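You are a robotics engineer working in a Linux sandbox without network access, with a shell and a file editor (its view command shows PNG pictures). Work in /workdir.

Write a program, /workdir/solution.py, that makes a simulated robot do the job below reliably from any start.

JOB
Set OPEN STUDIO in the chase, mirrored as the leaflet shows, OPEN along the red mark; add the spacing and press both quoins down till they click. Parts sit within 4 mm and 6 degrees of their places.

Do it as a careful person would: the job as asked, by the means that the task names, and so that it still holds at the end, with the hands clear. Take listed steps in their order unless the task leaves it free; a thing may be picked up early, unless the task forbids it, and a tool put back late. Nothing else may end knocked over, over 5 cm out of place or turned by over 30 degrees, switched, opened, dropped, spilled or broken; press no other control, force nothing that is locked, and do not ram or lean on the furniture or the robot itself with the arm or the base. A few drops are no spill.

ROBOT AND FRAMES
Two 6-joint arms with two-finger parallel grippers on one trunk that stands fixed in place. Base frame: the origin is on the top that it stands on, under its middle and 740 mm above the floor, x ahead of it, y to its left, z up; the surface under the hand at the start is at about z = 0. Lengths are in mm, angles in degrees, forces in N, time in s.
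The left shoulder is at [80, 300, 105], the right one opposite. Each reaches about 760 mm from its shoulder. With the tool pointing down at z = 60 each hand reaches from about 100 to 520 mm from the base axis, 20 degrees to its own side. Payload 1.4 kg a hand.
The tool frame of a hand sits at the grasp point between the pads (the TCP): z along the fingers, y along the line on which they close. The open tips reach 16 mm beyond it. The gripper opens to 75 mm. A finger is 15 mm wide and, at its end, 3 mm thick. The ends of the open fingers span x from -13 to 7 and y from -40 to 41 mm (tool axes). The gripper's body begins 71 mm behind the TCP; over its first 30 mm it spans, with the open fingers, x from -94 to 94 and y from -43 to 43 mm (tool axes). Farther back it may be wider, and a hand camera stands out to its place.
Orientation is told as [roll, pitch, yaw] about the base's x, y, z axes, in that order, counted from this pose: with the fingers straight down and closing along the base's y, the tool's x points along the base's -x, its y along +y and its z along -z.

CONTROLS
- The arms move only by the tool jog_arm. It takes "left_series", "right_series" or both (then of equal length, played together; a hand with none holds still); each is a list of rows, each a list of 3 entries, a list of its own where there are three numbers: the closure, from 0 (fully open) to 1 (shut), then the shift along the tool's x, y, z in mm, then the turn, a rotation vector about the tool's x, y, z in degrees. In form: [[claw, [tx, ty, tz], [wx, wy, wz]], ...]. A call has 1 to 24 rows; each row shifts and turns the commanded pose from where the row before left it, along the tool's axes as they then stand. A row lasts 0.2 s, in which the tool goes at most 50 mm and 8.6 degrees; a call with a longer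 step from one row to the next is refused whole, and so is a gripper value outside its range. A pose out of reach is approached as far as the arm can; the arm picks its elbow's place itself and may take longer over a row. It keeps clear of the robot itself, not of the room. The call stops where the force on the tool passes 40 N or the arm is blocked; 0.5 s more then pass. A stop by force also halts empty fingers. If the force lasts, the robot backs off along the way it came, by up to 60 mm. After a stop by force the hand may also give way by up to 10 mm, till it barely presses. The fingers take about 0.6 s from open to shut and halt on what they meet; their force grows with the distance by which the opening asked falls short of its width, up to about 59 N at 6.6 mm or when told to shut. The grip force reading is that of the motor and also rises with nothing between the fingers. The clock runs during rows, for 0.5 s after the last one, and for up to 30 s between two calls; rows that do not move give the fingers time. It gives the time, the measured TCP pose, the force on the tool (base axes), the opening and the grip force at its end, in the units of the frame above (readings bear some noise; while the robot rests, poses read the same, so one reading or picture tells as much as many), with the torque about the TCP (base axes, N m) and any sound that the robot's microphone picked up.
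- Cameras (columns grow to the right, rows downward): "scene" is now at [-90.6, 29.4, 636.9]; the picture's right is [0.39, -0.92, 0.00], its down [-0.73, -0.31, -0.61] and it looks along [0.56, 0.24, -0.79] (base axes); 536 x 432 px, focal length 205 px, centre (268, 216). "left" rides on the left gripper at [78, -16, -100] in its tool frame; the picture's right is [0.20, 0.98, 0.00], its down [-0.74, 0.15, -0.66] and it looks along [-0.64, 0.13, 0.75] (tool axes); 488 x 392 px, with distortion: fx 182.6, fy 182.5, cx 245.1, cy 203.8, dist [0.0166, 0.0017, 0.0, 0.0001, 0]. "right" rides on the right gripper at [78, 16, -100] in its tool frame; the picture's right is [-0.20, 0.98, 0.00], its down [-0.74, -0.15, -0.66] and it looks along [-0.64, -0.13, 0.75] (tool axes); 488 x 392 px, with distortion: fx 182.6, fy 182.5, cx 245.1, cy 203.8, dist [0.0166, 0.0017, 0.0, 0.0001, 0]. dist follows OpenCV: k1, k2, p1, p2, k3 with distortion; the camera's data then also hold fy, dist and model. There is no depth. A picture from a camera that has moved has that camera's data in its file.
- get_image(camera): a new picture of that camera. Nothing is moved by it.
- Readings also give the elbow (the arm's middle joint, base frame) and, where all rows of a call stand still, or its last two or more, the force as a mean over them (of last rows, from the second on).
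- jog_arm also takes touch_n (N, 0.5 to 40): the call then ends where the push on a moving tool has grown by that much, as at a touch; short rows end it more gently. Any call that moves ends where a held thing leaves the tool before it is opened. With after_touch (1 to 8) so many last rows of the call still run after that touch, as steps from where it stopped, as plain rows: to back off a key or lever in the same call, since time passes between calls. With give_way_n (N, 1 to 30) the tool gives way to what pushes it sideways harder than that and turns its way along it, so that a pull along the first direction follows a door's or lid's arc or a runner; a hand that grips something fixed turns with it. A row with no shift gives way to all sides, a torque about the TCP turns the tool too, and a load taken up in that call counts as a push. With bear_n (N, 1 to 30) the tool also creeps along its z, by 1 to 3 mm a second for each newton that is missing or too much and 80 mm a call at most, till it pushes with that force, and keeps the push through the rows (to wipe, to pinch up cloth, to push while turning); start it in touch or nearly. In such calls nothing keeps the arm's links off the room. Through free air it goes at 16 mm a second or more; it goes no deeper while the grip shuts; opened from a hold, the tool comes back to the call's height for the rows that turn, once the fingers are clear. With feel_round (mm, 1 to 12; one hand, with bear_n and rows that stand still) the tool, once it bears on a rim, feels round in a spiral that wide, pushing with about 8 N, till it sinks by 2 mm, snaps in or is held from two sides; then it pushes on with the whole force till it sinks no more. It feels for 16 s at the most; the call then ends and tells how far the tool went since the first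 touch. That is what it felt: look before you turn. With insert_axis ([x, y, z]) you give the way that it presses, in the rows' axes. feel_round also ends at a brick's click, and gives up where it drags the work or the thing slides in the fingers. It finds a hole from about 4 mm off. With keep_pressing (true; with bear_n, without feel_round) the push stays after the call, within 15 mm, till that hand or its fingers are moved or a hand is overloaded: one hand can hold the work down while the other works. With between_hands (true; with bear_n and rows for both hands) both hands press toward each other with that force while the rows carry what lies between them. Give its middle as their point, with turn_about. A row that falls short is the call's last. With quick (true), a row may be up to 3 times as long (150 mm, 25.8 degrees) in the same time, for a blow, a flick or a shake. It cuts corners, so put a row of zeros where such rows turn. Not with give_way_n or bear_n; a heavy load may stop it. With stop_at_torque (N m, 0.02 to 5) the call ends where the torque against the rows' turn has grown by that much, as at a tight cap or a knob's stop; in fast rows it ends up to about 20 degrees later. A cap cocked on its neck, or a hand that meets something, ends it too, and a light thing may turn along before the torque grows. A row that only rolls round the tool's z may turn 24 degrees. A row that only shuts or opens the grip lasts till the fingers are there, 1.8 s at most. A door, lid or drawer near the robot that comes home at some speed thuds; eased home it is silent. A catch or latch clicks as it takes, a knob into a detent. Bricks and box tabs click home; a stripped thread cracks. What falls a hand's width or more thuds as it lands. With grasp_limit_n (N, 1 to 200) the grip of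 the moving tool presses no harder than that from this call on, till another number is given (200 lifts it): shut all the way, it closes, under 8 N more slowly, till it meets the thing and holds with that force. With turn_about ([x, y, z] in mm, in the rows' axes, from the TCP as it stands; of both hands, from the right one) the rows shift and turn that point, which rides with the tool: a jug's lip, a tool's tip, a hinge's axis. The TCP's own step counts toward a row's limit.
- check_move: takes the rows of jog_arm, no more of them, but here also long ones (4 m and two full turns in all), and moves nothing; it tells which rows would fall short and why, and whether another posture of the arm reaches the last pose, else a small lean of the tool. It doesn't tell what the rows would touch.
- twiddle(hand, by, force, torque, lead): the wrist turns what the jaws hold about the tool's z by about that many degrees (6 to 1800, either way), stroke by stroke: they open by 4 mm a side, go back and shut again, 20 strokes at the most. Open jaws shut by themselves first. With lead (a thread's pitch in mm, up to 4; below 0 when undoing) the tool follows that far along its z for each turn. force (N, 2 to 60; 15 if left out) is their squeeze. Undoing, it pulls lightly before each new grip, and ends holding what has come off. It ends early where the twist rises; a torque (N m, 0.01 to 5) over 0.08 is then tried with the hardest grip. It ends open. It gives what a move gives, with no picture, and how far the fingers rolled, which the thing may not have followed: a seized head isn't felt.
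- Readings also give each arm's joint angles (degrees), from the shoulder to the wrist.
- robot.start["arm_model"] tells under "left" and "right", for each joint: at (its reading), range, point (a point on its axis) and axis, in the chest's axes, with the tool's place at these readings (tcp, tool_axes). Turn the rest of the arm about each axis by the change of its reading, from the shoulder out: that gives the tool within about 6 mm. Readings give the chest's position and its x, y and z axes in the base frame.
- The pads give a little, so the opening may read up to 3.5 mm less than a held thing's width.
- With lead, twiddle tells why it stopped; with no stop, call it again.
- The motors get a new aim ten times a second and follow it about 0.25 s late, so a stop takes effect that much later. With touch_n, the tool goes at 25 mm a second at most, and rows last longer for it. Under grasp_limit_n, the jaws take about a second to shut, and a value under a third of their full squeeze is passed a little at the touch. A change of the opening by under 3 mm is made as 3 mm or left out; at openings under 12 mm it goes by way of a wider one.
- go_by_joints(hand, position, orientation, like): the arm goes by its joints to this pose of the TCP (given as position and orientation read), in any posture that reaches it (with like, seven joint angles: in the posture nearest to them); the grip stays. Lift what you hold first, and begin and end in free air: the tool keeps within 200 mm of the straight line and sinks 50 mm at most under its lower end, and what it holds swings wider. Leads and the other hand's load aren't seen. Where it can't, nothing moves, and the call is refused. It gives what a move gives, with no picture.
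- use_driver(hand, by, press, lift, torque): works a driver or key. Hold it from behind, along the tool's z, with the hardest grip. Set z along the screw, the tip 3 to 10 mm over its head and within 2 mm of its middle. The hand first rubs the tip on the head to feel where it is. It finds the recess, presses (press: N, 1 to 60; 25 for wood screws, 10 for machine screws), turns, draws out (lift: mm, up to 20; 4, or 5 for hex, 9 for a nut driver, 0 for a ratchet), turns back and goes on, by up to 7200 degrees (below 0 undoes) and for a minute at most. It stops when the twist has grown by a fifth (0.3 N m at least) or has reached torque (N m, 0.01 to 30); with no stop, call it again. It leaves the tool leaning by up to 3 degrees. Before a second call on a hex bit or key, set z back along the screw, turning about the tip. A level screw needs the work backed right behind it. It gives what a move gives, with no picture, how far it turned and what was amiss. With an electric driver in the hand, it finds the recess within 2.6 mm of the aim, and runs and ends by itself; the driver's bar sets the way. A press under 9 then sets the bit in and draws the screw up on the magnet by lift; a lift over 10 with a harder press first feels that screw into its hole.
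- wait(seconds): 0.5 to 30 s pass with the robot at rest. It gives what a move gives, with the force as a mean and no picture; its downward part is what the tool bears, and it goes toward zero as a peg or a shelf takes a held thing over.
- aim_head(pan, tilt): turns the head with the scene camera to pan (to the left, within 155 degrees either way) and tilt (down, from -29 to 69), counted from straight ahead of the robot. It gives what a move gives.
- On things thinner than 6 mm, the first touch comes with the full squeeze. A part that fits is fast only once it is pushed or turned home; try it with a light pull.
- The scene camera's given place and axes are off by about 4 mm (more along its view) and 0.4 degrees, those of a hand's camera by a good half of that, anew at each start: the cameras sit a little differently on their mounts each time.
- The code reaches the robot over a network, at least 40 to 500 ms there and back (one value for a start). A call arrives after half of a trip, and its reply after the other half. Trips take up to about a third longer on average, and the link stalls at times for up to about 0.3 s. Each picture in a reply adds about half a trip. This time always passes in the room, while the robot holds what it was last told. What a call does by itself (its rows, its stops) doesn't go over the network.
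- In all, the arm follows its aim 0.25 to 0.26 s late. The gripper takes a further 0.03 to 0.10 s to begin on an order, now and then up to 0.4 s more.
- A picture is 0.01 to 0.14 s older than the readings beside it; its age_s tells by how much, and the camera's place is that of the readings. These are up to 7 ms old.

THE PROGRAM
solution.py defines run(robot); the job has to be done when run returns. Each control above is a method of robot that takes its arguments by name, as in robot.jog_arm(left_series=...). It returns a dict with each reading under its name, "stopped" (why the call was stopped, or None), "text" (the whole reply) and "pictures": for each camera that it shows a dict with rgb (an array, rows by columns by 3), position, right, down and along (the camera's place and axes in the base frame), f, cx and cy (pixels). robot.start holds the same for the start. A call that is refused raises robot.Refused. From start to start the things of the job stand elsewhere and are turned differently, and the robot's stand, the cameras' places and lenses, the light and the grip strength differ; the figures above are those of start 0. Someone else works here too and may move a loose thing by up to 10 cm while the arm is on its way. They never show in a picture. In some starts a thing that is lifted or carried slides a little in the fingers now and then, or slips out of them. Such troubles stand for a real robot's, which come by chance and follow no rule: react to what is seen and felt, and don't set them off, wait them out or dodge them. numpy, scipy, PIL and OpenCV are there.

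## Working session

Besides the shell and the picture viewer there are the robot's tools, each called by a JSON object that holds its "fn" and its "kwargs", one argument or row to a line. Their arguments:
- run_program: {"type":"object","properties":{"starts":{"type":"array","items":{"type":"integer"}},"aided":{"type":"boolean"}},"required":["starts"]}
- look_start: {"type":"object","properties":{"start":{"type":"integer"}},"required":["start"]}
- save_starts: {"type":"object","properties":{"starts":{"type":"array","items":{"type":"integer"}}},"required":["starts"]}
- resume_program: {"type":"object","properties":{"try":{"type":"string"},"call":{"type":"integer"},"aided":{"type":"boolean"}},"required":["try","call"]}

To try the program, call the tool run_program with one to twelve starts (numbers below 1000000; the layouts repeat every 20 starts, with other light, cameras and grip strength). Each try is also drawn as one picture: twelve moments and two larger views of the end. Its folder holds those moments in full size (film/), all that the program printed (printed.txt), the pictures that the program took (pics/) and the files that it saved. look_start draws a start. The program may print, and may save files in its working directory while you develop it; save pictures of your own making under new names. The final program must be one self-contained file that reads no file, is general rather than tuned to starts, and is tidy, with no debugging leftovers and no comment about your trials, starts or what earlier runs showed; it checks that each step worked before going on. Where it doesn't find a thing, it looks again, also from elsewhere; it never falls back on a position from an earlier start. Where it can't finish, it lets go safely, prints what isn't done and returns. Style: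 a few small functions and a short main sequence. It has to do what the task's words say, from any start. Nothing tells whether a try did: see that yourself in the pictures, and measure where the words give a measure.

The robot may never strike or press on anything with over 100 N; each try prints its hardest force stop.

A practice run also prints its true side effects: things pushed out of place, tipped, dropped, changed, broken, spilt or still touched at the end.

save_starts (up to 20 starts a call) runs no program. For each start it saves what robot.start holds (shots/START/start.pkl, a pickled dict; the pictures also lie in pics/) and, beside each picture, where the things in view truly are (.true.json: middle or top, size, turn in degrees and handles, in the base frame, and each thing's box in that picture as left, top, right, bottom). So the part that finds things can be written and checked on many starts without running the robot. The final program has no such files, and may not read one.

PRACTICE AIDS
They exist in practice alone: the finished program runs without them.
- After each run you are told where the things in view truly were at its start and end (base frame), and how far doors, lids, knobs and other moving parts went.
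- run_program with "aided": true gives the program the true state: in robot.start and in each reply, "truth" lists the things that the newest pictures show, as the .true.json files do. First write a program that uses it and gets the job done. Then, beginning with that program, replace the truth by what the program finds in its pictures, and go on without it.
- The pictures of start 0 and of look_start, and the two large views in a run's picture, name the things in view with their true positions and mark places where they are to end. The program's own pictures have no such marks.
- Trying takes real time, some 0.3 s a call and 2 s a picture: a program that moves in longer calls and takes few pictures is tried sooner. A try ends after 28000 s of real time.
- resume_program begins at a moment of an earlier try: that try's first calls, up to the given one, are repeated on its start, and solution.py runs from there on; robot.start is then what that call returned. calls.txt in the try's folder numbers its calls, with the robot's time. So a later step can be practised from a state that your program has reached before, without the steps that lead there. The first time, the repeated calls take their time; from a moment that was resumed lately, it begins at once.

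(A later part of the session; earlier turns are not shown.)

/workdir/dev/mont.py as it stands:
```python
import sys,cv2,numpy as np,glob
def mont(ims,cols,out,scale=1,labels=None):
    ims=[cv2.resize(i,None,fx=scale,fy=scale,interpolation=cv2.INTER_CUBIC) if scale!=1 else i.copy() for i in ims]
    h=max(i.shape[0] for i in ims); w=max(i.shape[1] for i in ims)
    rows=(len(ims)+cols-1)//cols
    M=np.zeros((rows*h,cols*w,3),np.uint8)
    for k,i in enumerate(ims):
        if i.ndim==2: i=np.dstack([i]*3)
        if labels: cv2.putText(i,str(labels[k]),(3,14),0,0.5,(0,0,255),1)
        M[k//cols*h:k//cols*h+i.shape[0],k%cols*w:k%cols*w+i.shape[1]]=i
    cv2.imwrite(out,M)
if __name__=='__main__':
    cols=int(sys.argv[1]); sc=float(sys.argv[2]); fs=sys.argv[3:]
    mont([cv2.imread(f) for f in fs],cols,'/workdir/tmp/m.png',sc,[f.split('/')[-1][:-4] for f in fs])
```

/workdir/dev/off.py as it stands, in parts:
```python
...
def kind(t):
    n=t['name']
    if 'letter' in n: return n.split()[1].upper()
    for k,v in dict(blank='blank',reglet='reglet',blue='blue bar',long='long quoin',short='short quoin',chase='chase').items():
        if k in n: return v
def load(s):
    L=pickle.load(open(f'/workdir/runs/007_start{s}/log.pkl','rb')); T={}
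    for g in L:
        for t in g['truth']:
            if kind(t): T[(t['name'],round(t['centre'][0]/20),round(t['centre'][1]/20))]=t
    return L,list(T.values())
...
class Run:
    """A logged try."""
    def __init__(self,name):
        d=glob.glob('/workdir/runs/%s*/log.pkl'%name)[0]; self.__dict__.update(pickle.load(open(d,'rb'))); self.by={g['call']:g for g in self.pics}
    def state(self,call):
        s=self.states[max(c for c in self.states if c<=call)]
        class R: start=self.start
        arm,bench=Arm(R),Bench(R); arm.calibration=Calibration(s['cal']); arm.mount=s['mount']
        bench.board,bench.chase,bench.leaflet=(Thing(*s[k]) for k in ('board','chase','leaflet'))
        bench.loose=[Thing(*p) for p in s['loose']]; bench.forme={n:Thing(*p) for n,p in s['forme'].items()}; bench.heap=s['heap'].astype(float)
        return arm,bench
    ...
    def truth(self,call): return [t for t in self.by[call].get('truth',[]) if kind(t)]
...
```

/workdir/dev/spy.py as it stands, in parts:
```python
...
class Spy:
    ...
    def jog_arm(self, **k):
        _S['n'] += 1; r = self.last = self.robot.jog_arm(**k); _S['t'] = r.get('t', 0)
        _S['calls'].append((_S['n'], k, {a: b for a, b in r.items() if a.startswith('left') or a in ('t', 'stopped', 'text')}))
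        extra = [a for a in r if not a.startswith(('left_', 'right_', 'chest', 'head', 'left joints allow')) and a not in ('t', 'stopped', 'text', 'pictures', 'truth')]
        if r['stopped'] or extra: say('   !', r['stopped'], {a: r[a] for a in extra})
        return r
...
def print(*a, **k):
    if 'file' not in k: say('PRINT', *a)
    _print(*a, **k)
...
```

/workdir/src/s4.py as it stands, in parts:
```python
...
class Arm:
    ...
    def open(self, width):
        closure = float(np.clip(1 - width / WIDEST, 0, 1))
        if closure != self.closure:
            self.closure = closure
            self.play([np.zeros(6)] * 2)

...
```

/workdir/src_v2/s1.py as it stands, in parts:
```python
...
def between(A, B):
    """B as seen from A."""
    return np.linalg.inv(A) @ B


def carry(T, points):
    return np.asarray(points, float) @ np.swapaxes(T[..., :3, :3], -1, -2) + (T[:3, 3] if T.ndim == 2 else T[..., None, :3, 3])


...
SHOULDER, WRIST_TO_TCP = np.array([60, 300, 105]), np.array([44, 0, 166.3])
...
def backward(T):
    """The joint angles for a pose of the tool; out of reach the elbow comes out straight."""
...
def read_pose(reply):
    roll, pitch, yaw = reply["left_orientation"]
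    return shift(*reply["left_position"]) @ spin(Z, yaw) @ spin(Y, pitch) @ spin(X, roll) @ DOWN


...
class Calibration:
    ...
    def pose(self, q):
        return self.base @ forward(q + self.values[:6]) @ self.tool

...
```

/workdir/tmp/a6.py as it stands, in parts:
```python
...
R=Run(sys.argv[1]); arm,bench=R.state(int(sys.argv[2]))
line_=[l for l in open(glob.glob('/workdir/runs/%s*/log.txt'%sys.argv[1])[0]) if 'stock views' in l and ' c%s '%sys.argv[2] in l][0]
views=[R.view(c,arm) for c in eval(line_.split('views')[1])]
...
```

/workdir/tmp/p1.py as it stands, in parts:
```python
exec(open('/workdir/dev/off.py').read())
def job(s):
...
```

{"fn": "run_program", "kwargs": {
  "starts": [0,2,3,5,6,8],
  "aided": true
}}

```text
start 0: the program ran to its end; ended at 2182 s after 1375 calls; force stops 0; side effects: none; picture: runs/020_start0/film.png
truly, at the start (base frame, mm): type chase middle [297.0, 209.0, 17.0], turned -134.0 degrees; blank spacing block middle [329.0, 400.0, 9.0], turned 88.0 degrees; letter o block middle [394.0, 97.0, 21.0], turned 67.0 degrees; letter p block middle [628.0, 394.0, 14.0], turned 37.0 degrees; letter e block middle [390.0, 359.0, 21.0], turned -135.0 degrees; letter n block middle [228.0, -40.0, 21.0], turned 83.0 degrees; blank spacing block middle [339.0, 476.0, 9.0], turned 39.0 degrees; letter s block middle [470.0, 343.0, 21.0], turned 164.0 degrees; letter t block middle [335.0, 69.0, 21.0], turned 87.0 degrees; letter u block middle [526.0, 307.0, 21.0], turned 90.0 degrees; letter i block middle [650.0, 266.0, 19.0], turned -137.0 degrees; letter o block middle [412.0, 414.0, 21.0], turned 63.0 degrees; pale wooden reglet middle [209.0, 17.0, 18.0], turned -135.0 degrees; blue furniture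 bar middle [180.0, 47.0, 18.0], turned -135.0 degrees; long quoin middle [149.0, 77.0, 20.0], turned -135.0 degrees; short quoin middle [107.0, 79.0, 17.0], turned -46.0 degrees
truly, at the end (base frame, mm): type chase middle [299.0, 207.0, 17.0], turned -134.0 degrees; blank spacing block middle [279.0, 121.0, 22.0], turned -134.0 degrees; letter o block middle [296.0, 139.0, 25.0], turned -134.0 degrees; letter p block middle [316.0, 159.0, 25.0], turned -134.0 degrees; letter e block middle [334.0, 178.0, 25.0], turned -134.0 degrees; letter n block middle [353.0, 197.0, 25.0], turned -134.0 degrees; blank spacing block middle [371.0, 216.0, 22.0], turned 46.0 degrees; letter s block middle [242.0, 162.0, 25.0], turned 46.0 degrees; letter t block middle [260.0, 180.0, 25.0], turned -134.0 degrees; letter u block middle [279.0, 199.0, 25.0], turned -134.0 degrees; letter d block middle [299.0, 220.0, 25.0], turned -134.0 degrees; letter i block middle [313.0, 234.0, 25.0], turned -134.0 degrees; letter o block middle [328.0, 250.0, 25.0], turned 46.0 degrees; pale wooden reglet middle [306.0, 188.0, 22.0], turned 46.0 degrees; blue furniture bar middle [265.0, 228.0, 22.0], turned 46.0 degrees; long quoin middle [252.0, 241.0, 24.0], turned 46.0 degrees
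Setback: the short quoin is missing
Not done: the blank is not in its place

start 2: the program ran to its end; ended at 2062 s after 1364 calls; force stops 0; side effects: none; picture: runs/020_start2/film.png
truly, at the start (base frame, mm): type chase middle [332.0, 205.0, 17.0], turned -135.0 degrees; blank spacing block middle [331.0, 444.0, 9.0], turned -79.0 degrees; letter o block middle [549.0, 231.0, 21.0], turned 30.0 degrees; letter p block middle [598.0, 369.0, 21.0], turned 41.0 degrees; letter e block middle [390.0, 390.0, 21.0], turned -47.0 degrees; letter n block middle [206.0, -65.0, 21.0], turned -135.0 degrees; blank spacing block middle [451.0, 437.0, 18.0], turned -146.0 degrees; letter s block middle [441.0, 308.0, 21.0], turned -135.0 degrees; letter t block middle [238.0, -22.0, 21.0], turned -120.0 degrees; letter u block middle [668.0, 315.0, 21.0], turned 13.0 degrees; letter i block middle [553.0, 363.0, 21.0], turned -137.0 degrees; letter o block middle [480.0, 350.0, 21.0], turned -131.0 degrees; pale wooden reglet middle [151.0, -114.0, 6.0], turned 148.0 degrees; blue furniture bar middle [180.0, 47.0, 18.0], turned -135.0 degrees; long quoin middle [176.0, 98.0, 17.0], turned -125.0 degrees; short quoin middle [138.0, 166.0, 13.0], turned 88.0 degrees
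truly, at the end (base frame, mm): type chase middle [334.0, 203.0, 17.0], turned -135.0 degrees; blank spacing block middle [313.0, 118.0, 22.0], turned 45.0 degrees; letter o block middle [364.0, 246.0, 25.0], turned 45.0 degrees; letter p block middle [351.0, 156.0, 25.0], turned -135.0 degrees; letter e block middle [369.0, 174.0, 25.0], turned -135.0 degrees; letter n block middle [389.0, 193.0, 25.0], turned 45.0 degrees; blank spacing block middle [407.0, 212.0, 22.0], turned -135.0 degrees; letter s block middle [277.0, 159.0, 25.0], turned -135.0 degrees; letter t block middle [295.0, 177.0, 25.0], turned -135.0 degrees; letter u block middle [314.0, 196.0, 25.0], turned -135.0 degrees; letter d block middle [334.0, 216.0, 25.0], turned -135.0 degrees; letter i block middle [348.0, 231.0, 25.0], turned -135.0 degrees; letter o block middle [330.0, 135.0, 25.0], turned -135.0 degrees; pale wooden reglet middle [341.0, 184.0, 22.0], turned -135.0 degrees; blue furniture bar middle [301.0, 225.0, 22.0], turned 45.0 degrees; long quoin middle [288.0, 238.0, 24.0], turned 45.0 degrees
Setback: the fingers missed the blank
The forme is set and locked.

start 3: the program ran to its end; ended at 2144 s after 1783 calls; force stops 3, the hardest at 62 N; side effects: none; picture: runs/020_start3/film.png
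truly, at the start (base frame, mm): type chase middle [323.0, 240.0, 17.0], turned 136.0 degrees; blank spacing block middle [460.0, 419.0, 18.0], turned -112.0 degrees; letter o block middle [560.0, 211.0, 21.0], turned 20.0 degrees; letter p block middle [636.0, 291.0, 21.0], turned -43.0 degrees; letter e block middle [493.0, 589.0, 12.0], turned -141.0 degrees; letter n block middle [270.0, -124.0, 17.0], turned -32.0 degrees; blank spacing block middle [486.0, 478.0, 18.0], turned -22.0 degrees; letter s block middle [397.0, 361.0, 21.0], turned -159.0 degrees; letter t block middle [341.0, -33.0, 21.0], turned -20.0 degrees; letter u block middle [618.0, 408.0, 15.0], turned -93.0 degrees; letter d block middle [533.0, 400.0, 21.0], turned -135.0 degrees; letter i block middle [493.0, 276.0, 21.0], turned -8.0 degrees; letter o block middle [567.0, 450.0, 16.0], turned -156.0 degrees; pale wooden reglet middle [209.0, 17.0, 18.0], turned -135.0 degrees; blue furniture bar middle [180.0, 47.0, 18.0], turned -135.0 degrees; long quoin middle [149.0, 77.0, 20.0], turned -135.0 degrees
truly, at the end (base frame, mm): type chase middle [308.0, 246.0, 17.0], turned 127.0 degrees; blank spacing block middle [227.0, 278.0, 22.0], turned 127.0 degrees; letter o block middle [242.0, 258.0, 25.0], turned -53.0 degrees; letter p block middle [259.0, 236.0, 25.0], turned 127.0 degrees; letter e block middle [275.0, 215.0, 25.0], turned 127.0 degrees; letter n block middle [291.0, 193.0, 25.0], turned -53.0 degrees; blank spacing block middle [307.0, 173.0, 22.0], turned -53.0 degrees; letter s block middle [272.0, 309.0, 25.0], turned 127.0 degrees; letter t block middle [287.0, 288.0, 25.0], turned 127.0 degrees; letter u block middle [304.0, 267.0, 25.0], turned 127.0 degrees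; letter d block middle [321.0, 244.0, 25.0], turned 127.0 degrees; letter i block middle [334.0, 228.0, 25.0], turned -53.0 degrees; letter o block middle [347.0, 211.0, 25.0], turned 127.0 degrees; pale wooden reglet middle [289.0, 242.0, 22.0], turned -53.0 degrees; blue furniture bar middle [334.0, 276.0, 22.0], turned -53.0 degrees; long quoin middle [349.0, 287.0, 24.0], turned -53.0 degrees
Setback: the I is not where it was
Setback: the arm was stopped: stopped in row 4 (left hand): the held thing left the tool; the commanded pose is now the measured one
Setback: the arm was stopped: stopped in row 7 (left hand): the force on the tool passed its limit at 43 N (the readings are from after the stop); the commanded pose is now the measured one
Setback: the arm was stopped: stopped in row 24 (left hand): the force on the tool passed its limit at 55 N (the readings are from after the stop); the commanded pose is now the measured one
Setback: the arm was stopped: stopped in row 23 (left hand): the force on the tool passed its limit at 62 N (the readings are from after the stop); the commanded pose is now the measured one
Setback: the chase is not where it was
Setback: the chase is not where it was
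The forme is set and locked.

start 5: the program ran to its end; ended at 1931 s after 1343 calls; force stops 0; side effects: none; picture: runs/020_start5/film.png
truly, at the start (base frame, mm): type chase middle [332.0, 205.0, 17.0], turned -135.0 degrees; blank spacing block middle [487.0, 354.0, 18.0], turned -135.0 degrees; letter o block middle [453.0, 108.0, 21.0], turned -3.0 degrees; letter p block middle [632.0, 374.0, 16.0], turned -135.0 degrees; letter e block middle [390.0, 359.0, 21.0], turned -135.0 degrees; letter n block middle [231.0, -108.0, 21.0], turned 15.0 degrees; blank spacing block middle [246.0, 496.0, 9.0], turned 45.0 degrees; letter s block middle [525.0, 488.0, 17.0], turned -172.0 degrees; letter t block middle [353.0, 30.0, 21.0], turned 57.0 degrees; letter u block middle [500.0, 279.0, 21.0], turned 178.0 degrees; letter d block middle [533.0, 400.0, 21.0], turned -135.0 degrees; letter i block middle [607.0, 301.0, 21.0], turned -16.0 degrees; letter o block middle [422.0, 415.0, 21.0], turned -40.0 degrees; pale wooden reglet middle [209.0, 17.0, 18.0], turned -135.0 degrees; blue furniture bar middle [180.0, 47.0, 18.0], turned -135.0 degrees; long quoin middle [149.0, 77.0, 20.0], turned -135.0 degrees
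truly, at the end (base frame, mm): type chase middle [333.0, 205.0, 17.0], turned -135.0 degrees; blank spacing block middle [405.0, 213.0, 22.0], turned -135.0 degrees; letter o block middle [363.0, 248.0, 25.0], turned 45.0 degrees; letter p block middle [350.0, 157.0, 25.0], turned -135.0 degrees; letter e block middle [368.0, 175.0, 25.0], turned -135.0 degrees; letter n block middle [387.0, 195.0, 25.0], turned -135.0 degrees; blank spacing block middle [312.0, 119.0, 22.0], turned -135.0 degrees; letter s block middle [276.0, 160.0, 25.0], turned -135.0 degrees; letter t block middle [294.0, 179.0, 25.0], turned -135.0 degrees; letter u block middle [313.0, 198.0, 25.0], turned -135.0 degrees; letter d block middle [333.0, 218.0, 25.0], turned -135.0 degrees; letter i block middle [347.0, 232.0, 25.0], turned -135.0 degrees; letter o block middle [330.0, 137.0, 25.0], turned -135.0 degrees; pale wooden reglet middle [340.0, 186.0, 22.0], turned 45.0 degrees; blue furniture bar middle [299.0, 227.0, 22.0], turned 45.0 degrees; long quoin middle [287.0, 239.0, 24.0], turned 45.0 degrees
Setback: the O keeps sliding
The forme is set and locked.

start 6: the program ran to its end; ended at 2095 s after 1283 calls; force stops 0; side effects: none; picture: runs/020_start6/film.png
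truly, at the start (base frame, mm): type chase middle [332.0, 205.0, 17.0], turned -135.0 degrees; blank spacing block middle [571.0, 458.0, 10.0], turned -170.0 degrees; letter o block middle [342.0, 37.0, 21.0], turned -101.0 degrees; letter p block middle [665.0, 340.0, 18.0], turned -11.0 degrees; letter e block middle [313.0, 437.0, 12.0], turned 47.0 degrees; letter n block middle [192.0, -132.0, 16.0], turned 132.0 degrees; blank spacing block middle [491.0, 470.0, 18.0], turned 137.0 degrees; letter s block middle [441.0, 328.0, 21.0], turned -19.0 degrees; letter t block middle [421.0, 103.0, 21.0], turned 109.0 degrees; letter u block middle [616.0, 401.0, 16.0], turned -163.0 degrees; letter d block middle [482.0, 375.0, 21.0], turned -26.0 degrees; letter i block middle [624.0, 261.0, 21.0], turned 173.0 degrees; letter o block middle [282.0, 485.0, 12.0], turned -50.0 degrees; pale wooden reglet middle [209.0, 17.0, 18.0], turned -135.0 degrees; blue furniture bar middle [180.0, 47.0, 18.0], turned -135.0 degrees; long quoin middle [149.0, 77.0, 20.0], turned -135.0 degrees
truly, at the end (base frame, mm): type chase middle [333.0, 204.0, 17.0], turned -135.0 degrees; blank spacing block middle [405.0, 212.0, 22.0], turned -135.0 degrees; letter o block middle [362.0, 247.0, 25.0], turned 45.0 degrees; letter p block middle [349.0, 157.0, 25.0], turned -135.0 degrees; letter e block middle [367.0, 175.0, 25.0], turned -135.0 degrees; letter n block middle [387.0, 194.0, 25.0], turned -135.0 degrees; blank spacing block middle [311.0, 119.0, 22.0], turned -135.0 degrees; letter s block middle [275.0, 160.0, 25.0], turned 45.0 degrees; letter t block middle [293.0, 179.0, 25.0], turned -135.0 degrees; letter u block middle [312.0, 197.0, 25.0], turned -135.0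 degrees; letter d block middle [332.0, 218.0, 25.0], turned -135.0 degrees; letter i block middle [347.0, 232.0, 25.0], turned -135.0 degrees; letter o block middle [329.0, 137.0, 25.0], turned -135.0 degrees; pale wooden reglet middle [339.0, 186.0, 22.0], turned 45.0 degrees; blue furniture bar middle [299.0, 227.0, 22.0], turned 45.0 degrees; long quoin middle [286.0, 239.0, 24.0], turned 45.0 degrees
The forme is set and locked.

start 8: the program ran to its end; ended at 1966 s after 1141 calls; force stops 0; side effects: none; picture: runs/020_start8/film.png
truly, at the start (base frame, mm): type chase middle [332.0, 205.0, 17.0], turned -135.0 degrees; blank spacing block middle [477.0, 348.0, 18.0], turned -19.0 degrees; letter o block middle [409.0, 45.0, 21.0], turned -121.0 degrees; letter p block middle [484.0, 238.0, 21.0], turned -147.0 degrees; letter e block middle [388.0, 434.0, 12.0], turned 64.0 degrees; letter n block middle [190.0, -133.0, 17.0], turned -69.0 degrees; blank spacing block middle [384.0, 347.0, 18.0], turned 33.0 degrees; letter s block middle [349.0, 465.0, 12.0], turned -37.0 degrees; letter t block middle [323.0, 28.0, 21.0], turned 77.0 degrees; letter u block middle [579.0, 370.0, 21.0], turned -13.0 degrees; letter d block middle [525.0, 407.0, 21.0], turned 29.0 degrees; letter i block middle [649.0, 297.0, 21.0], turned -165.0 degrees; letter o block middle [525.0, 583.0, 12.0], turned -2.0 degrees; pale wooden reglet middle [229.0, -30.0, 18.0], turned 97.0 degrees; blue furniture bar middle [180.0, 47.0, 18.0], turned -135.0 degrees; long quoin middle [149.0, 77.0, 20.0], turned -135.0 degrees
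truly, at the end (base frame, mm): type chase middle [333.0, 204.0, 17.0], turned -135.0 degrees; blank spacing block middle [405.0, 212.0, 22.0], turned 45.0 degrees; letter o block middle [329.0, 137.0, 25.0], turned 45.0 degrees; letter p block middle [349.0, 157.0, 25.0], turned -135.0 degrees; letter e block middle [367.0, 175.0, 25.0], turned -135.0 degrees; letter n block middle [387.0, 194.0, 25.0], turned 45.0 degrees; blank spacing block middle [312.0, 119.0, 22.0], turned -135.0 degrees; letter s block middle [275.0, 160.0, 25.0], turned -135.0 degrees; letter t block middle [293.0, 178.0, 25.0], turned -135.0 degrees; letter u block middle [312.0, 197.0, 25.0], turned -135.0 degrees; letter d block middle [333.0, 217.0, 25.0], turned -135.0 degrees; letter i block middle [347.0, 232.0, 25.0], turned -135.0 degrees; letter o block middle [362.0, 247.0, 25.0], turned 45.0 degrees; pale wooden reglet middle [340.0, 186.0, 22.0], turned -135.0 degrees; blue furniture bar middle [300.0, 226.0, 22.0], turned 45.0 degrees; long quoin middle [287.0, 239.0, 24.0], turned 45.0 degrees
The forme is set and locked.
```

```bash
cd /workdir; ls runs/020_start3; cat > dev/ev.py <<'E'
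"""End state of aided tries from the last truth seen of each part."""
exec(open('/workdir/dev/off.py').read())
for name in sys.argv[1:]:
  for d in sorted(glob.glob('/workdir/runs/%s*'%name)):
    L=open(d+'/log.txt').read().splitlines()
    print(d.split('/')[-1],'|',' | '.join(l.split('PRINT ')[1][:70] for l in L if 'PRINT' in l))
    for l in L:
        if 'FINAL' in l: print('   ',re.sub(r'\s+',' ',l.split('FINAL')[1]))
E
python dev/ev.py 020; grep -vE "move calls|study|  held|  stop " runs/020_start3/log.txt | cut -c1-170 | sed -n '/SET 9/,$p' | head -90
```

```text
calls.txt
film
film.png
log.pkl
log.txt
pics
printed.txt
solution.py
020_start0 | Setback: the short quoin is missing | Not done: the blank is not in its place
     [-0.7 0.1 0. ] [-0.9 0. 0.1] [-0.8 0.4 -0.3] [-0.3 0.4 -0.9] [-0.1 0.6 -0.6] [-0.3 -0.8 -0.9] [-1. 0.8 0.1] [-1.2 0.7 0.2] [-1.1 1. -0.3] [-1.3 1.1 -0.4] [-0.9 1.1 -1. ] [-0.7 1.2 -0.7] [-1. 0.5 -0.2] [-1.2 -0.3 0.2] [-0.4 0.1 -0.1]
020_start2 | Setback: the fingers missed the blank | The forme is set and locked.
     [-0.6 -0.3 0.4] [ 0.1 0.2 -0. ] [-0.2 0.1 0. ] [-0.1 0.2 0.2] [-0.5 0.3 -0.1] [-1.2 -0.1 0.4] [ 0.1 0.5 -0.1] [ 0.1 0.5 -0.2] [-0.2 0.3 0.3] [-0.3 0.6 -0.1] [-0.7 0.5 -0.1] [-0.4 0.6 -0.4] [-0.2 0.5 0.3] [-0.1 0.2 -0. ] [-0.4 -0.6 -0.7] [-0.5 -0.4 -0.6]
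020_start3 | Setback: the I is not where it was | Setback: the arm was stopped: stopped in row 4 (left hand): the held t | Setback: the arm was stopped: stopped in row 7 (left hand): the force  | Setback: the arm was stopped: stopped in row 24 (left hand): the force | Setback: the arm was stopped: stopped in row 23 (left hand): the force | Setback: the chase is not where it was | Setback: the chase is not where it was | The forme is set and locked.
020_start5 | Setback: the O keeps sliding | The forme is set and locked.
     [-0.4 -0.1 0.1] [-0. 0.2 0. ] [-0.1 0.1 0.3] [-0. 0.4 -0.3] [ 0.3 0.4 -0.3] [ 1.4 0.1 -0.2] [-0.2 0.1 -0. ] [-0.3 0.6 -0.1] [-0.5 0.5 0.1] [-0.5 0.7 -0.3] [-0.8 0.8 -0.4] [-0.5 0.8 -0.6] [-0.3 0.9 -0.1] [-0.2 0.1 -0.9] [-0.6 -0.4 -0.4] [-0.1 0.4 -0.9]
020_start6 | The forme is set and locked.
     [-0.9 0.3 0.4] [-0.1 0.2 -0. ] [ 0.1 -0.2 0.3] [ 0.2 -0.1 0.4] [ 0.5 -0.3 0.4] [ 1.1 -0.7 0.8] [-0.1 0.1 0.3] [-0.1 1. 0.2] [-0.1 0.6 -0. ] [0.1 0.8 0.1] [0.2 0.6 0.3] [0.5 0.4 0.2] [0.5 0.3 0.3] [-0.3 0.3 0.1] [ 0.4 -0.3 0.1] [-0.1 -0.9 0.4]
020_start8 | The forme is set and locked.
     [ 2.5 1.9 -1.3] [-1.7 0.3 -0.7] [-1.8 -0.3 0.7] [-1.9 -0.1 0.5] [-1.8 -0.4 -0.4] [-1.4 -1.4 1.2] [-2.1 -1.1 -0.4] [-1.9 1. 0.1] [-1.9 0.6 0.5] [-2. 0.7 0.1] [-2.2 0.6 -0.4] [-2. 0.5 -0. ] [-1.6 0.3 -0.7] [-1.9 -0.4 1.1] [-1.9 -0.8 0.8] [-1.9 -1.1 -0.3]
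[911 c876 r1061] SET 9 U refusals 0
[911 c877 r1068]   pick U [617.8 411.5  15. ] y-141 t90 s0.00 cost 16.6 spare 12 lean 30 pad [ 0.   0.  -1.2]
[955 c910 r1113]   pick U [288.  462.   14.5] y-60 t90 s0.00 cost 10.5 spare 12 lean 40 pad [0. 0. 5.]
[1012 c951 r1181]   pick U [363.  538.7  11.6] y-4 t0 s0.74 cost 6.2 spare 12 lean 0 pad [ 0.   0.  -1.2]
[1057 c976 r1213]   pick U [288.  462.   11.5] y-140 t0 s0.00 cost 1.4 spare 12 lean 10 pad [0. 0. 5.]
[1096 c1005 r1251]   offset [ 0.4 -6.5  0. ] s0.79
[1096 c1005 r1251] SET 10 D refusals 0
[1096 c1006 r1252]   pick D [530.  401.1  20.5] y-135 t0 s0.83 cost 2.6 spare 12 lean 20 pad [0. 0. 5.]
[1138 c1039 r1295]   offset [ 0.4 -7.1  0.9] s0.71
[1138 c1039 r1295] SET 11 I refusals 0
[1138 c1040 r1296]   pick I [489.2 276.6  20.5] y172 t0 s0.85 cost 2.1 spare 12 lean 10 pad [-2.5  0.   5. ]
[1144 c1044 r1299]     NOT THERE I [489.2 276.6  20.5] y172 t0 s0.85 seen I [489.1 276.9  20.5] y172 t0 s0.04 exp 122
[1150 c1048 r1304]     NOT THERE I [489.2 276.6  20.5] y172 t0 s0.85 seen I [489.1 276.6  20.5] y172 t0 s0.02 exp 116
[1154 c1052 r1307]     NOT THERE I [489.2 276.6  20.5] y172 t0 s0.85 seen I [489.2 276.8  20.5] y172 t0 s0.03 exp 102
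[1157 c1056 r1310]     NOT THERE I [489.2 276.6  20.5] y172 t0 s0.85 seen I [489.2 276.5  20.5] y172 t0 s0.02 exp 93
[1157 c1056 r1310] PRINT Setback: the I is not where it was
[1203 c1094 r1346] stock views [1061, 1064, 1067, 1070, 1076, 1079, 1082, 1085, 1088, 1091, 1094]
[1208 c1097 r1353] candidates I 0.84
[1208 c1097 r1353] stock missing {}
[1208 c1097 r1353] SET 11 I refusals 0
[1208 c1098 r1355]   pick I [434.6 287.9  20.3] y-177 t0 s0.84 cost 1.9 spare 12 lean 10 pad [-2.5  0.   5. ]
[1242 c1122 r1388]   offset [ 0.3 -6.3 -0.8] s0.70
[1242 c1122 r1388] SET 12 O refusals 0
[1242 c1123 r1395]   pick O [561.6 451.7  20.3] y-157 t25 s0.67 cost 8.8 spare 12 lean 25 pad [0. 0. 5.]
[1265 c1137 r1411]     chase [ 5.3  1.7 -0.  -0.  -0.   0.2] [313.8 244.1   9. ] y135.8 t0.3
[1288 c1157 r1443]   pick O [288. 462.  15.] y-20 t90 s0.00 cost 9.4 spare 12 lean 50 pad [0. 0. 5.]
[1352 c1201 r1502]   pick O [288.9 460.5  11.4] y161 t0 s0.75 cost 1.4 spare 12 lean 10 pad [0. 0. 5.]
[1380 c1216 r1523]     chase [-3.8 -1.   0.   0.  -0.  -0.4] [317.2 242.1   9. ] y135.4 t0.3
[1397 c1231 r1546]   offset [-0.7 -6.7  0.2] s0.69
[1397 c1231 r1546]   push 7 1 [-0.6 -7.   0.3]
[1415 c1244 r1561]   push 8 1 [-0.5 -7.2 -0.2]
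[1427 c1253 r1573]   push 9 1 [-0.4 -6.7 -0.2]
[1438 c1262 r1584]   push 10 1 [-0.5 -7.2  0.2]
[1455 c1276 r1599]   push 11 1 [ 0.3 -6.3 -0.8]
[1465 c1284 r1608]   push 12 1 [-0.7 -6.7  0.2]
[1480 c1297 r1620]   push 12 0 [-2.2  0.7  1.6]
[1505 c1316 r1641]   push 12 1 [ 0.6 -1.  -0.1]
[1531 c1335 r1662]   closed [-0.   0.7 -0.1] [-0.1  0.6  0.2] [-0.1  0.6 -0.2] [-0.1  0.1  0.1] [ 0.3 -0.2  0.1] [0.1 1.1 0.6]
[1531 c1335 r1662] SET 13 blue bar refusals 0
[1531 c1336 r1664]   pick blue bar [176.4  46.3  18.3] y45 t0 s0.86 cost 2.6 spare 12 lean 10 pad [15.  0.  5.]
[1549 c1348 r1676]    ! stopped in row 4 (left hand): the held thing left the tool; the commanded pose is now the measured one {'stopped in row 4 (left hand)': 'the held 
[1549 c1348 r1676] PRINT Setback: the arm was stopped: stopped in row 4 (left hand): the held thing left the tool; the commanded pose is now the measured one
[1598 c1387 r1717] stock views [1354, 1357, 1360, 1363, 1369, 1372, 1375, 1378, 1381, 1384, 1387]
[1603 c1390 r1723] candidates blue bar 0.86
[1614 c1396 r1733] stock missing {}
[1614 c1396 r1733] SET 13 blue bar refusals 0
[1614 c1397 r1736]   pick blue bar [174.   49.9  18. ] y43 t0 s0.87 cost 2.9 spare 12 lean 10 pad [0. 0. 5.]
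[1657 c1429 r1779]     NOT THERE blue bar [346.4 281.   22.5] y136 t0 s0.00 seen blue bar [341.8 277.3  22.5] y130 t0 s0.40 exp 183
[1660 c1433 r1782]     NOT THERE blue bar [345.3 280.5  22.4] y136 t0 s0.00 seen blue bar [346.3 280.6  22.4] y135 t0 s0.40 exp 149
[1668 c1437 r1788]   offset [-0.4 -8.3 -0.3] s0.77
[1668 c1437 r1788]   push 13 1 [-0.4 -8.3 -0.3]
[1693 c1455 r1809]   closed [1.8 0.3 0.3]
[1693 c1455 r1809] SET 14 long quoin refusals 0
[1693 c1456 r1811]   pick long quoin [146.6  77.4  19.8] y45 t0 s0.81 cost 1.6 spare 12 lean 0 pad [0.  0.  6.1]
[1730 c1483 r1844]   offset [-1.2 -0.3 -0.2] s0.72
[1730 c1483 r1844] PRESS 14
[1748 c1493 r1860]    ! None {'heard': 'snap'}
[1752 c1496 r1864] SET 15 short quoin refusals 0
[1752 c1497 r1874]   pick short quoin [100.7 186.2   8.6] y85 t90 s0.80 cost 15.5 spare 12 lean 30 pad [ 0. -4.  0.]
[1816 c1539 r1930]   pick short quoin [370.4 522.   42.4] y140 t90 s0.76 cost 4.4 spare 12 lean 50 pad [0.  0.  8.1]
[1850 c1563 r1958]     chase [-1.9  1.6  0.  -0.   0.   0.4] [318.3 238.3   9.2] y135.9 t0.4
[1864 c1575 r1974]   offset [-0.1 -0.1  0.1] s0.71
[1864 c1575 r1974] PRESS 15
[1877 c1585 r1986]    ! stopped in row 7 (left hand): the force on the tool passed its limit at 43 N (the readings are from after the stop); the commanded pose is now the
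[1877 c1585 r1986] PRINT Setback: the arm was stopped: stopped in row 7 (left hand): the force on the tool passed its limit at 43 N (the readings are from after the stop)
[1880 c1586 r1989]    ! None {'stops so far': '1, the hardest at 43 N'}
[1881 c1587 r1990]    ! None {'stops so far': '1, the hardest at 43 N'}
[1884 c1589 r1992]    ! None {'stops so far': '1, the hardest at 43 N'}
[1886 c1590 r1993]    ! None {'stops so far': '1, the hardest at 43 N'}
[1889 c1593 r1996]    ! None {'stops so far': '1, the hardest at 43 N'}
[1892 c1596 r1999]    ! None {'stops so far': '1, the hardest at 43 N'}
[1896 c1599 r2001]    ! None {'stops so far': '1, the hardest at 43 N'}
[1902 c1604 r2006]    ! None {'stops so far': '1, the hardest at 43 N'}
[1904 c1605 r2008]    ! None {'stops so far': '1, the hardest at 43 N'}
[1908 c1608 r2011]    ! None {'stops so far': '1, the hardest at 43 N'}
[1911 c1611 r2014]    ! None {'stops so far': '1, the hardest at 43 N'}
[1915 c1614 r2017]    ! None {'stops so far': '1, the hardest at 43 N'}
[1918 c1617 r2020]    ! None {'stops so far': '1, the hardest at 43 N'}
[1921 c1620 r2022]    ! None {'stops so far': '1, the hardest at 43 N'}
[1925 c1623 r2025]    ! None {'stops so far': '1, the hardest at 43 N'}
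[1925 c1624 r2026] stock views [1591, 1594, 1597, 1600, 1606, 1609, 1612, 1615, 1618, 1621, 1624]
[1929 c1626 r2030]    ! None {'stops so far': '1, the hardest at 43 N'}
[1929 c1627 r2031] stock missing {}
[1929 c1627 r2031] PRESS 15
[1932 c1629 r2033]    ! None {'stops so far': '1, the hardest at 43 N'}
[1938 c1633 r2037]    ! None {'stops so far': '1, the hardest at 43 N'}
[1942 c1634 r2039]    ! None {'stops so far': '1, the hardest at 43 N'}
[1943 c1635 r2040]    ! None {'stops so far': '1, the hardest at 43 N'}
[1945 c1636 r2041]    ! None {'stops so far': '1, the hardest at 43 N'}
[1946 c1637 r2042]    ! None {'stops so far': '1, the hardest at 43 N'}
```

```bash
cd /workdir; sed -i "s/'left joints allow'))/'left joints allow', 'stops so far'))/" dev/spy.py; grep -v "stops so far': '[0-9], the hardest at [0-9]* N'}$" runs/020_start3/log.txt | sed -n '/c1627/,$p' | cut -c1-150; cat > tmp/a9.py <<'E'
exec(open('/workdir/dev/off.py').read())
R=Run('020_start3'); arm,bench=R.state(1575)
for n,k,r in R.calls:
    if 1574<n<1590 or 1627<n<1648:
        T=between(bench.chase.T,arm.calibration.pose(backward(read_pose(r))))
        print(n,len(k['left_series']),k.get('bear_n',''),carry(T,(0,0,16)),'lean',T[:3,Z].round(2),'y',T[:3,Y].round(1),'F',r['left_wrist_force'],r['left_gripper_width'],'STOP' if r['stopped'] else '')
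for g in R.pics:
    if g['call']>1560: print(g['call'],[(kind(t)[:5],t['centre'],t['yaw'],t['tilt']) for t in R.truth(g['call']) if kind(t) in('chase','short quoin')])
E
python tmp/a9.py | cut -c1-150 | awk '!/\[\]$/' | head -48
```

```text
[1929 c1627 r2031] stock missing {}
[1929 c1627 r2031] PRESS 15
[1952 c1638 r2051]    ! stopped in row 24 (left hand): the force on the tool passed its limit at 55 N (the readings are from after the stop); the comm
[1952 c1638 r2051] PRINT Setback: the arm was stopped: stopped in row 24 (left hand): the force on the tool passed its limit at 55 N (the readings are
[2008 c1681 r2096] stock views [1644, 1647, 1650, 1653, 1656, 1660, 1663, 1666, 1669, 1672, 1675, 1678, 1681]
[2008 c1681 r2096]     chase [-0.6 -2.2  0.  -0.   0.   0.9] [321.3 240.5   9.2] y136.4 t0.4
[2011 c1684 r2100] stock missing {}
[2011 c1684 r2100] PRESS 15
[2031 c1697 r2113]    move calls 6 [ 0.5  0.1  0.3  0.1 -0.  -0. ]
[2038 c1699 r2124]    ! stopped in row 23 (left hand): the force on the tool passed its limit at 62 N (the readings are from after the stop); the comm
[2038 c1699 r2124] PRINT Setback: the arm was stopped: stopped in row 23 (left hand): the force on the tool passed its limit at 62 N (the readings are
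[2088 c1741 r2165] stock views [1705, 1708, 1711, 1714, 1717, 1723, 1726, 1729, 1732, 1735, 1738, 1741]
[2088 c1741 r2165]     chase [-0.5 -2.7  0.  -0.   0.   0.9] [322.7 241.4   9.2] y137.0 t0.4
[2092 c1744 r2169] stock missing {}
[2092 c1744 r2169] PRESS 15
[2130 c1770 r2210] PRINT Setback: the chase is not where it was
[2139 c1781 r2218] PRINT Setback: the chase is not where it was
[2143 c1783 r2220] PRINT The forme is set and locked.
[2143 c1783 r2220] END
1577 2  [-79.2  29.7  85.5] lean [-0.  -0.7 -0.8] y [-1. -0.  0.] F [0.8, -0.3, -0.5] 0.0 
1579 10  [-75.2  18.5  55.3] lean [ 0.  -0.3 -1. ] y [-1. -0. -0.] F [0.2, -0.3, -0.3] 0.0 
1580 4  [-79.   17.   39.6] lean [-0.  -0.3 -1. ] y [-1. -0.  0.] F [0.2, -0.3, 1.5] 0.0 
1581 2  [-75.6  17.5  34.4] lean [-0.  -0.3 -1. ] y [-1. -0.  0.] F [-1.2, -0.5, 0.0] 0.0 
1582 2  [-75.3  17.6  34.3] lean [ 0.  -0.3 -1. ] y [-1. -0. -0.] F [-0.1, 1.1, -0.5] 0.0 
1583 2  [-76.2  18.   34.9] lean [ 0.  -0.3 -1. ] y [-1. -0. -0.] F [-0.5, 0.6, -1.1] 0.0 
1584 3  [-79.7  17.7  30. ] lean [-0.  -0.3 -1. ] y [-1. -0.  0.] F [-0.6, -0.5, 0.5] 0.0 
1585 24 30 [-92.4   9.3  19.8] lean [-0.1 -0.3 -0.9] y [-1.   0.   0.1] F [0.4, -0.7, 1.4] 0.0 STOP
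1586 10  [-87.2  15.7  38.1] lean [-0.  -0.3 -1. ] y [-1.  0.  0.] F [0.4, 1.1, -0.9] 0.0 
1587 4  [-91.7  16.4  82.9] lean [-0.2 -0.3 -0.9] y [-1.   0.   0.2] F [1.1, -1.1, 0.7] 0.0 
1589 12  [-108.3 -195.    89.1] lean [-0.1 -0.3 -0.9] y [-0.9 -0.4  0.3] F [-1.4, 0.0, -0.7] 0.0 
1629 2  [32.6 -4.6 49.9] lean [-0.2  0.1 -1. ] y [0.5 0.9 0. ] F [-0.1, 0.9, 0.2] 0.0 
1633 24  [24.9  6.  61.8] lean [-0.1 -0.1 -1. ] y [ 0.  -1.   0.1] F [-2.1, 0.2, -2.7] 0.0 
1634 17  [-76.9  17.5  56.4] lean [-0.  -0.3 -1. ] y [-1.  0.  0.] F [-0.7, -0.5, 0.0] 0.0 
1635 4  [-77.7  16.3  37.2] lean [-0.  -0.3 -1. ] y [-1.  0.  0.] F [-0.3, -0.8, 0.0] 0.0 
1636 2  [-77.6  15.9  35.9] lean [-0.  -0.3 -1. ] y [-1.  0. -0.] F [0.1, -0.4, 1.5] 0.0 
1637 3  [-76.7  16.8  29. ] lean [-0.  -0.3 -1. ] y [-1.  0. -0.] F [0.2, 0.2, 2.6] 0.0 
1638 24 30 [-111.8  -11.3    3.8] lean [-0.1 -0.4 -0.9] y [-1.   0.   0.1] F [-1.6, 2.4, 1.7] 0.0 STOP
1639 10  [-104.3   -3.1   19.4] lean [-0.1 -0.4 -0.9] y [-1.   0.   0.1] F [1.0, 0.3, -1.2] 0.0 
1640 10  [-112.2   -2.2   64.4] lean [-0.2 -0.4 -0.9] y [-1.   0.   0.2] F [0.6, -0.2, -0.2] 0.0 
1642 17  [-173.3 -322.5   85. ] lean [-0.2 -0.5 -0.8] y [-0.7 -0.5  0.5] F [-2.5, -0.1, -0.1] 0.0 
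1643 2  [-173.1 -322.1   83.5] lean [-0.2 -0.5 -0.8] y [-0.7 -0.5  0.5] F [-0.8, -0.2, -0.4] 75.0 
1646 10  [-180.8 -175.3   85.2] lean [-0.1 -0.3 -0.9] y [-0.9 -0.4  0.2] F [2.7, -0.4, -0.1] 75.0 
1563 [('chase', [323.0, 240.0, 17.0], 136.0, 0)]
1575 [('chase', [323.0, 240.0, 17.0], 136.0, 0)]
1591 [('chase', [323.0, 240.0, 17.0], 136.0, 0)]
1594 [('chase', [323.0, 240.0, 17.0], 136.0, 0)]
1597 [('chase', [323.0, 240.0, 17.0], 136.0, 0)]
1600 [('chase', [323.0, 240.0, 17.0], 136.0, 0)]
1606 [('chase', [323.0, 240.0, 17.0], 136.0, 0)]
1609 [('chase', [323.0, 240.0, 17.0], 136.0, 0)]
1612 [('chase', [323.0, 240.0, 17.0], 136.0, 0)]
1615 [('chase', [323.0, 240.0, 17.0], 136.0, 0)]
1618 [('chase', [323.0, 240.0, 17.0], 136.0, 0)]
1621 [('chase', [323.0, 240.0, 17.0], 136.0, 0)]
1624 [('chase', [323.0, 240.0, 17.0], 136.0, 0)]
1627 [('chase', [323.0, 240.0, 17.0], 136.0, 0)]
1644 [('chase', [324.0, 240.0, 17.0], 136.0, 0)]
1647 [('chase', [324.0, 240.0, 17.0], 136.0, 0)]
1650 [('chase', [324.0, 240.0, 17.0], 136.0, 0)]
1653 [('chase', [324.0, 240.0, 17.0], 136.0, 0)]
1656 [('chase', [324.0, 240.0, 17.0], 136.0, 0)]
1660 [('chase', [324.0, 240.0, 17.0], 136.0, 0)]
1663 [('chase', [324.0, 240.0, 17.0], 136.0, 0)]
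1666 [('chase', [324.0, 240.0, 17.0], 136.0, 0)]
1669 [('chase', [324.0, 240.0, 17.0], 136.0, 0)]
1672 [('chase', [324.0, 240.0, 17.0], 136.0, 0)]
1675 [('chase', [324.0, 240.0, 17.0], 136.0, 0)]
```

```bash
cd /workdir; grep -o "^\[[^]]*\].\{0,20\}.*heard[^,}]*" runs/020_start3/log.txt | sed 's/stopped in row.*heard/STOP heard/' | cut -c1-120; cat > tmp/a9.py <<'E'
exec(open('/workdir/dev/off.py').read())
np.set_printoptions(precision=1)
for d in sorted(glob.glob('/workdir/runs/019*')+glob.glob('/workdir/runs/02*')):
    R=Run(d.split('/')[-1]+'/../'+d.split('/')[-1]) if False else Run.__new__(Run)
    R.__dict__.update(pickle.load(open(d+'/log.pkl','rb')))
    for i,(n,k,r) in enumerate(R.calls):
        if 'bear_n' in k:
            arm,bench=R.state(n); r0=R.calls[i-1][2]
            q0,q1=(backward(read_pose(x)) for x in (r0,r)); A,B=(between(bench.chase.T,arm.calibration.pose(q)) for q in (q0,q1))
            w=carry(A,-WRIST_TO_TCP)-carry(A,(0,0,16))
            print(d[-10:],n,carry(A,(0,0,16)),'d',carry(B,(0,0,16))-carry(A,(0,0,16)),'wrist',w[:2].round(),'q',q0.round(),'dq',(q1-q0)[3:],'F',np.round(r['left_wrist_force']),'dt%.1f'%(r['t']-r0['t']),'snap'*('snap' in r['text']),'STOP' if r['stopped'] else '')
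E
python tmp/a9.py | sed 's/  */ /g; s/\. / /g; s/\.\]/]/g'
```

```text
[1748 c1493 r1860]    ! None {'heard': 'snap'
[1952 c1638 r2051]    ! STOP heard': 'snap'
19_start19 1493 [ 9.5 -56.3 30.2] d [-3.3 -0.7 -9.5] wrist [44 -0] q [-26 -16 133 56 1 19] dq [-1.8 -0.2 -0.2] F [-3 -1 32] dt5.4 
19_start19 1518 [ -7 -56.8 27.2] d [-0.4 -0.2 -1.9] wrist [44 -1] q [-25 -20 137 56 1 21] dq [-0.4 -0.1 -0.2] F [-0 1 4] dt0.7 
19_start19 1579 [ 9.4 -54.8 28.6] d [-3.3 -0.7 -7.6] wrist [43 -1] q [-26 -16 134 55 1 20] dq [-1.2 0.2 0 ] F [-5 1 30] dt5.3 
19_start19 1604 [ -8.6 -55.5 29.6] d [-0.1 -0.1 -4.3] wrist [44 -1] q [-25 -20 136 56 1 21] dq [-1.1 -0 -0.1] F [0 0 7] dt1.0 
19_start19 1667 [ 8.4 -55.5 27.6] d [-0.6 -1.9 -6.3] wrist [43 0] q [-26 -16 134 55 1 19] dq [-1.3 0.2 -0.3] F [-2 0 32] dt5.4 snap 
19_start19 1834 [-76.4 19.2 26.8] d [-1.3 -3.3 -5.2] wrist [ 1 43] q [ 28 -16 137 56 2 -16] dq [-0.7 0.4 0.4] F [-2 2 32] dt5.4 snap 
019_start9 1729 [ 9.3 -64.2 30.3] d [ 2.8 0.6 -13 ] wrist [-5 1] q [-10 -4 123 51 -10 -55] dq [-3.9 2.4 2.6] F [-8 0 31] dt5.4 snap 
019_start9 1996 [-77.4 16.6 29.5] d [-0.9 3 -9.1] wrist [-5 1] q [-23 -26 139 62 -14 -67] dq [-2.1 2.5 3.1] F [-5 1 33] dt5.4 
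019_start9 2010 [-78.4 32.1 26.4] d [-1.4 3.5 -7.5] wrist [43 0] q [ -7 -21 139 64 0 -53] dq [-1.4 0.3 0.8] F [ 0 5 32] dt5.4 snap 
020_start0 1096 [ 5 -56.4 28.7] d [ 1.4 0 -5.4] wrist [-0 -4] q [-17 -23 138 47 7 26] dq [-1 -1.2 -1.7] F [-9 3 29] dt5.7 
020_start0 1125 [ 24.6 -55.6 30.7] d [ 0.1 0.7 -7.4] wrist [-1 -5] q [-23 -26 139 47 6 20] dq [-1.6 -1.1 -1.3] F [-11 5 33] dt5.7 snap 
020_start0 1358 [-76.4 20 30.8] d [ -2.7 -0.5 -11.3] wrist [ 5 -0] q [-11 3 116 47 -12 -56] dq [-2.6 2.5 3 ] F [-8 -1 32] dt5.7 snap 
020_start2 1208 [ 5.6 -54.3 31.5] d [-1.8 -1.1 -8 ] wrist [ 5 -1] q [-15 -5 125 55 -12 -57] dq [-3.3 2.5 3.3] F [-7 0 31] dt5.5 
020_start2 1237 [ -7.6 -55.2 29.2] d [-0.4 -2.2 -6.1] wrist [ 5 -1] q [-13 -4 125 54 -12 -54] dq [-2 1.9 2.7] F [-6 -1 30] dt5.5 
020_start2 1349 [-75 18.5 29.2] d [-1.8 -1.6 -6.4] wrist [ 5 -0] q [ -9 18 100 56 -12 -51] dq [-3.7 2.4 2.4] F [-7 -1 30] dt5.5 snap 
020_start3 1493 [ 6.1 -58.6 31.5] d [ -0.4 -1.8 -10.6] wrist [1 5] q [ -1 1 118 47 -8 -47] dq [-2.2 1.6 2.1] F [-7 -1 31] dt5.5 snap 
020_start3 1585 [-79.7 17.7 30 ] d [-12.6 -8.4 -10.3] wrist [ 1 90] q [-39 8 116 51 -12 94] dq [-6.5 -1.8 0.7] F [ 0 -1 1] dt1.9 STOP
020_start3 1638 [-76.4 17.8 29 ] d [-35.1 -28.2 -25.2] wrist [ 2 90] q [-39 7 117 50 -12 96] dq [-17.2 -5.8 2.1] F [-2 2 2] dt5.6 snap STOP
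020_start3 1699 [-77.7 17.7 32 ] d [-35.5 -26.9 -26.1] wrist [ 2 90] q [-38 8 116 51 -12 95] dq [-17.5 -6.1 1.9] F [ 0 0 -0] dt5.1 STOP
020_start3 1754 [-77.9 16.7 30.1] d [-32.6 -26.9 -30.5] wrist [ 2 90] q [-38 8 116 51 -12 95] dq [-17.8 -5.5 2.8] F [-8 -3 19] dt5.5 
020_start5 1115 [ 9.9 -57.6 29.5] d [ 1.1 -2.1 -8.3] wrist [-0 44] q [-20 3 119 59 2 25] dq [-2.3 -0.3 -0.2] F [ 0 -1 30] dt5.5 
020_start5 1141 [ 20.3 -59.9 30.3] d [ 1.2 -1.7 -8.9] wrist [ 0 44] q [-22 1 120 59 2 22] dq [-2.6 -0.3 -0.4] F [-1 -1 31] dt5.6 
020_start5 1309 [-76.7 20.7 28.1] d [-1.5 -0.8 -7.5] wrist [5 1] q [ -9 15 103 53 -11 -54] dq [-3 2.3 2.7] F [-6 -1 30] dt5.6 
020_start5 1334 [-74.6 31.7 28.1] d [-1.9 -0.8 -7.4] wrist [4 0] q [-10 17 101 54 -10 -55] dq [-3.1 1.9 2.1] F [-7 -0 30] dt5.6 snap 
020_start6 1115 [ 5.6 -55.3 31 ] d [ 1.5 0.5 -7 ] wrist [ 1 -6] q [-14 -7 127 51 8 27] dq [-1.5 -1.1 -1.4] F [-6 2 31] dt5.6 snap 
020_start6 1272 [-75.8 16.6 28.3] d [ 1.6 1.7 -5.3] wrist [-0 -5] q [ -8 17 101 54 9 33] dq [-2.3 -1.5 -1.8] F [-6 3 30] dt5.7 snap 
020_start8 971 [ 9.1 -56.9 28.3] d [-0.9 -0.3 -5 ] wrist [-0 -4] q [-15 -8 129 49 8 30] dq [-1.1 -1.3 -1.2] F [-5 2 31] dt5.9 snap 
020_start8 1127 [-76.3 19.1 30.8] d [-0.6 -0.8 -8.7] wrist [ 6 -2] q [ -9 17 101 55 -12 -53] dq [-3.4 3.5 2.9] F [-6 -2 30] dt5.8 snap 
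```

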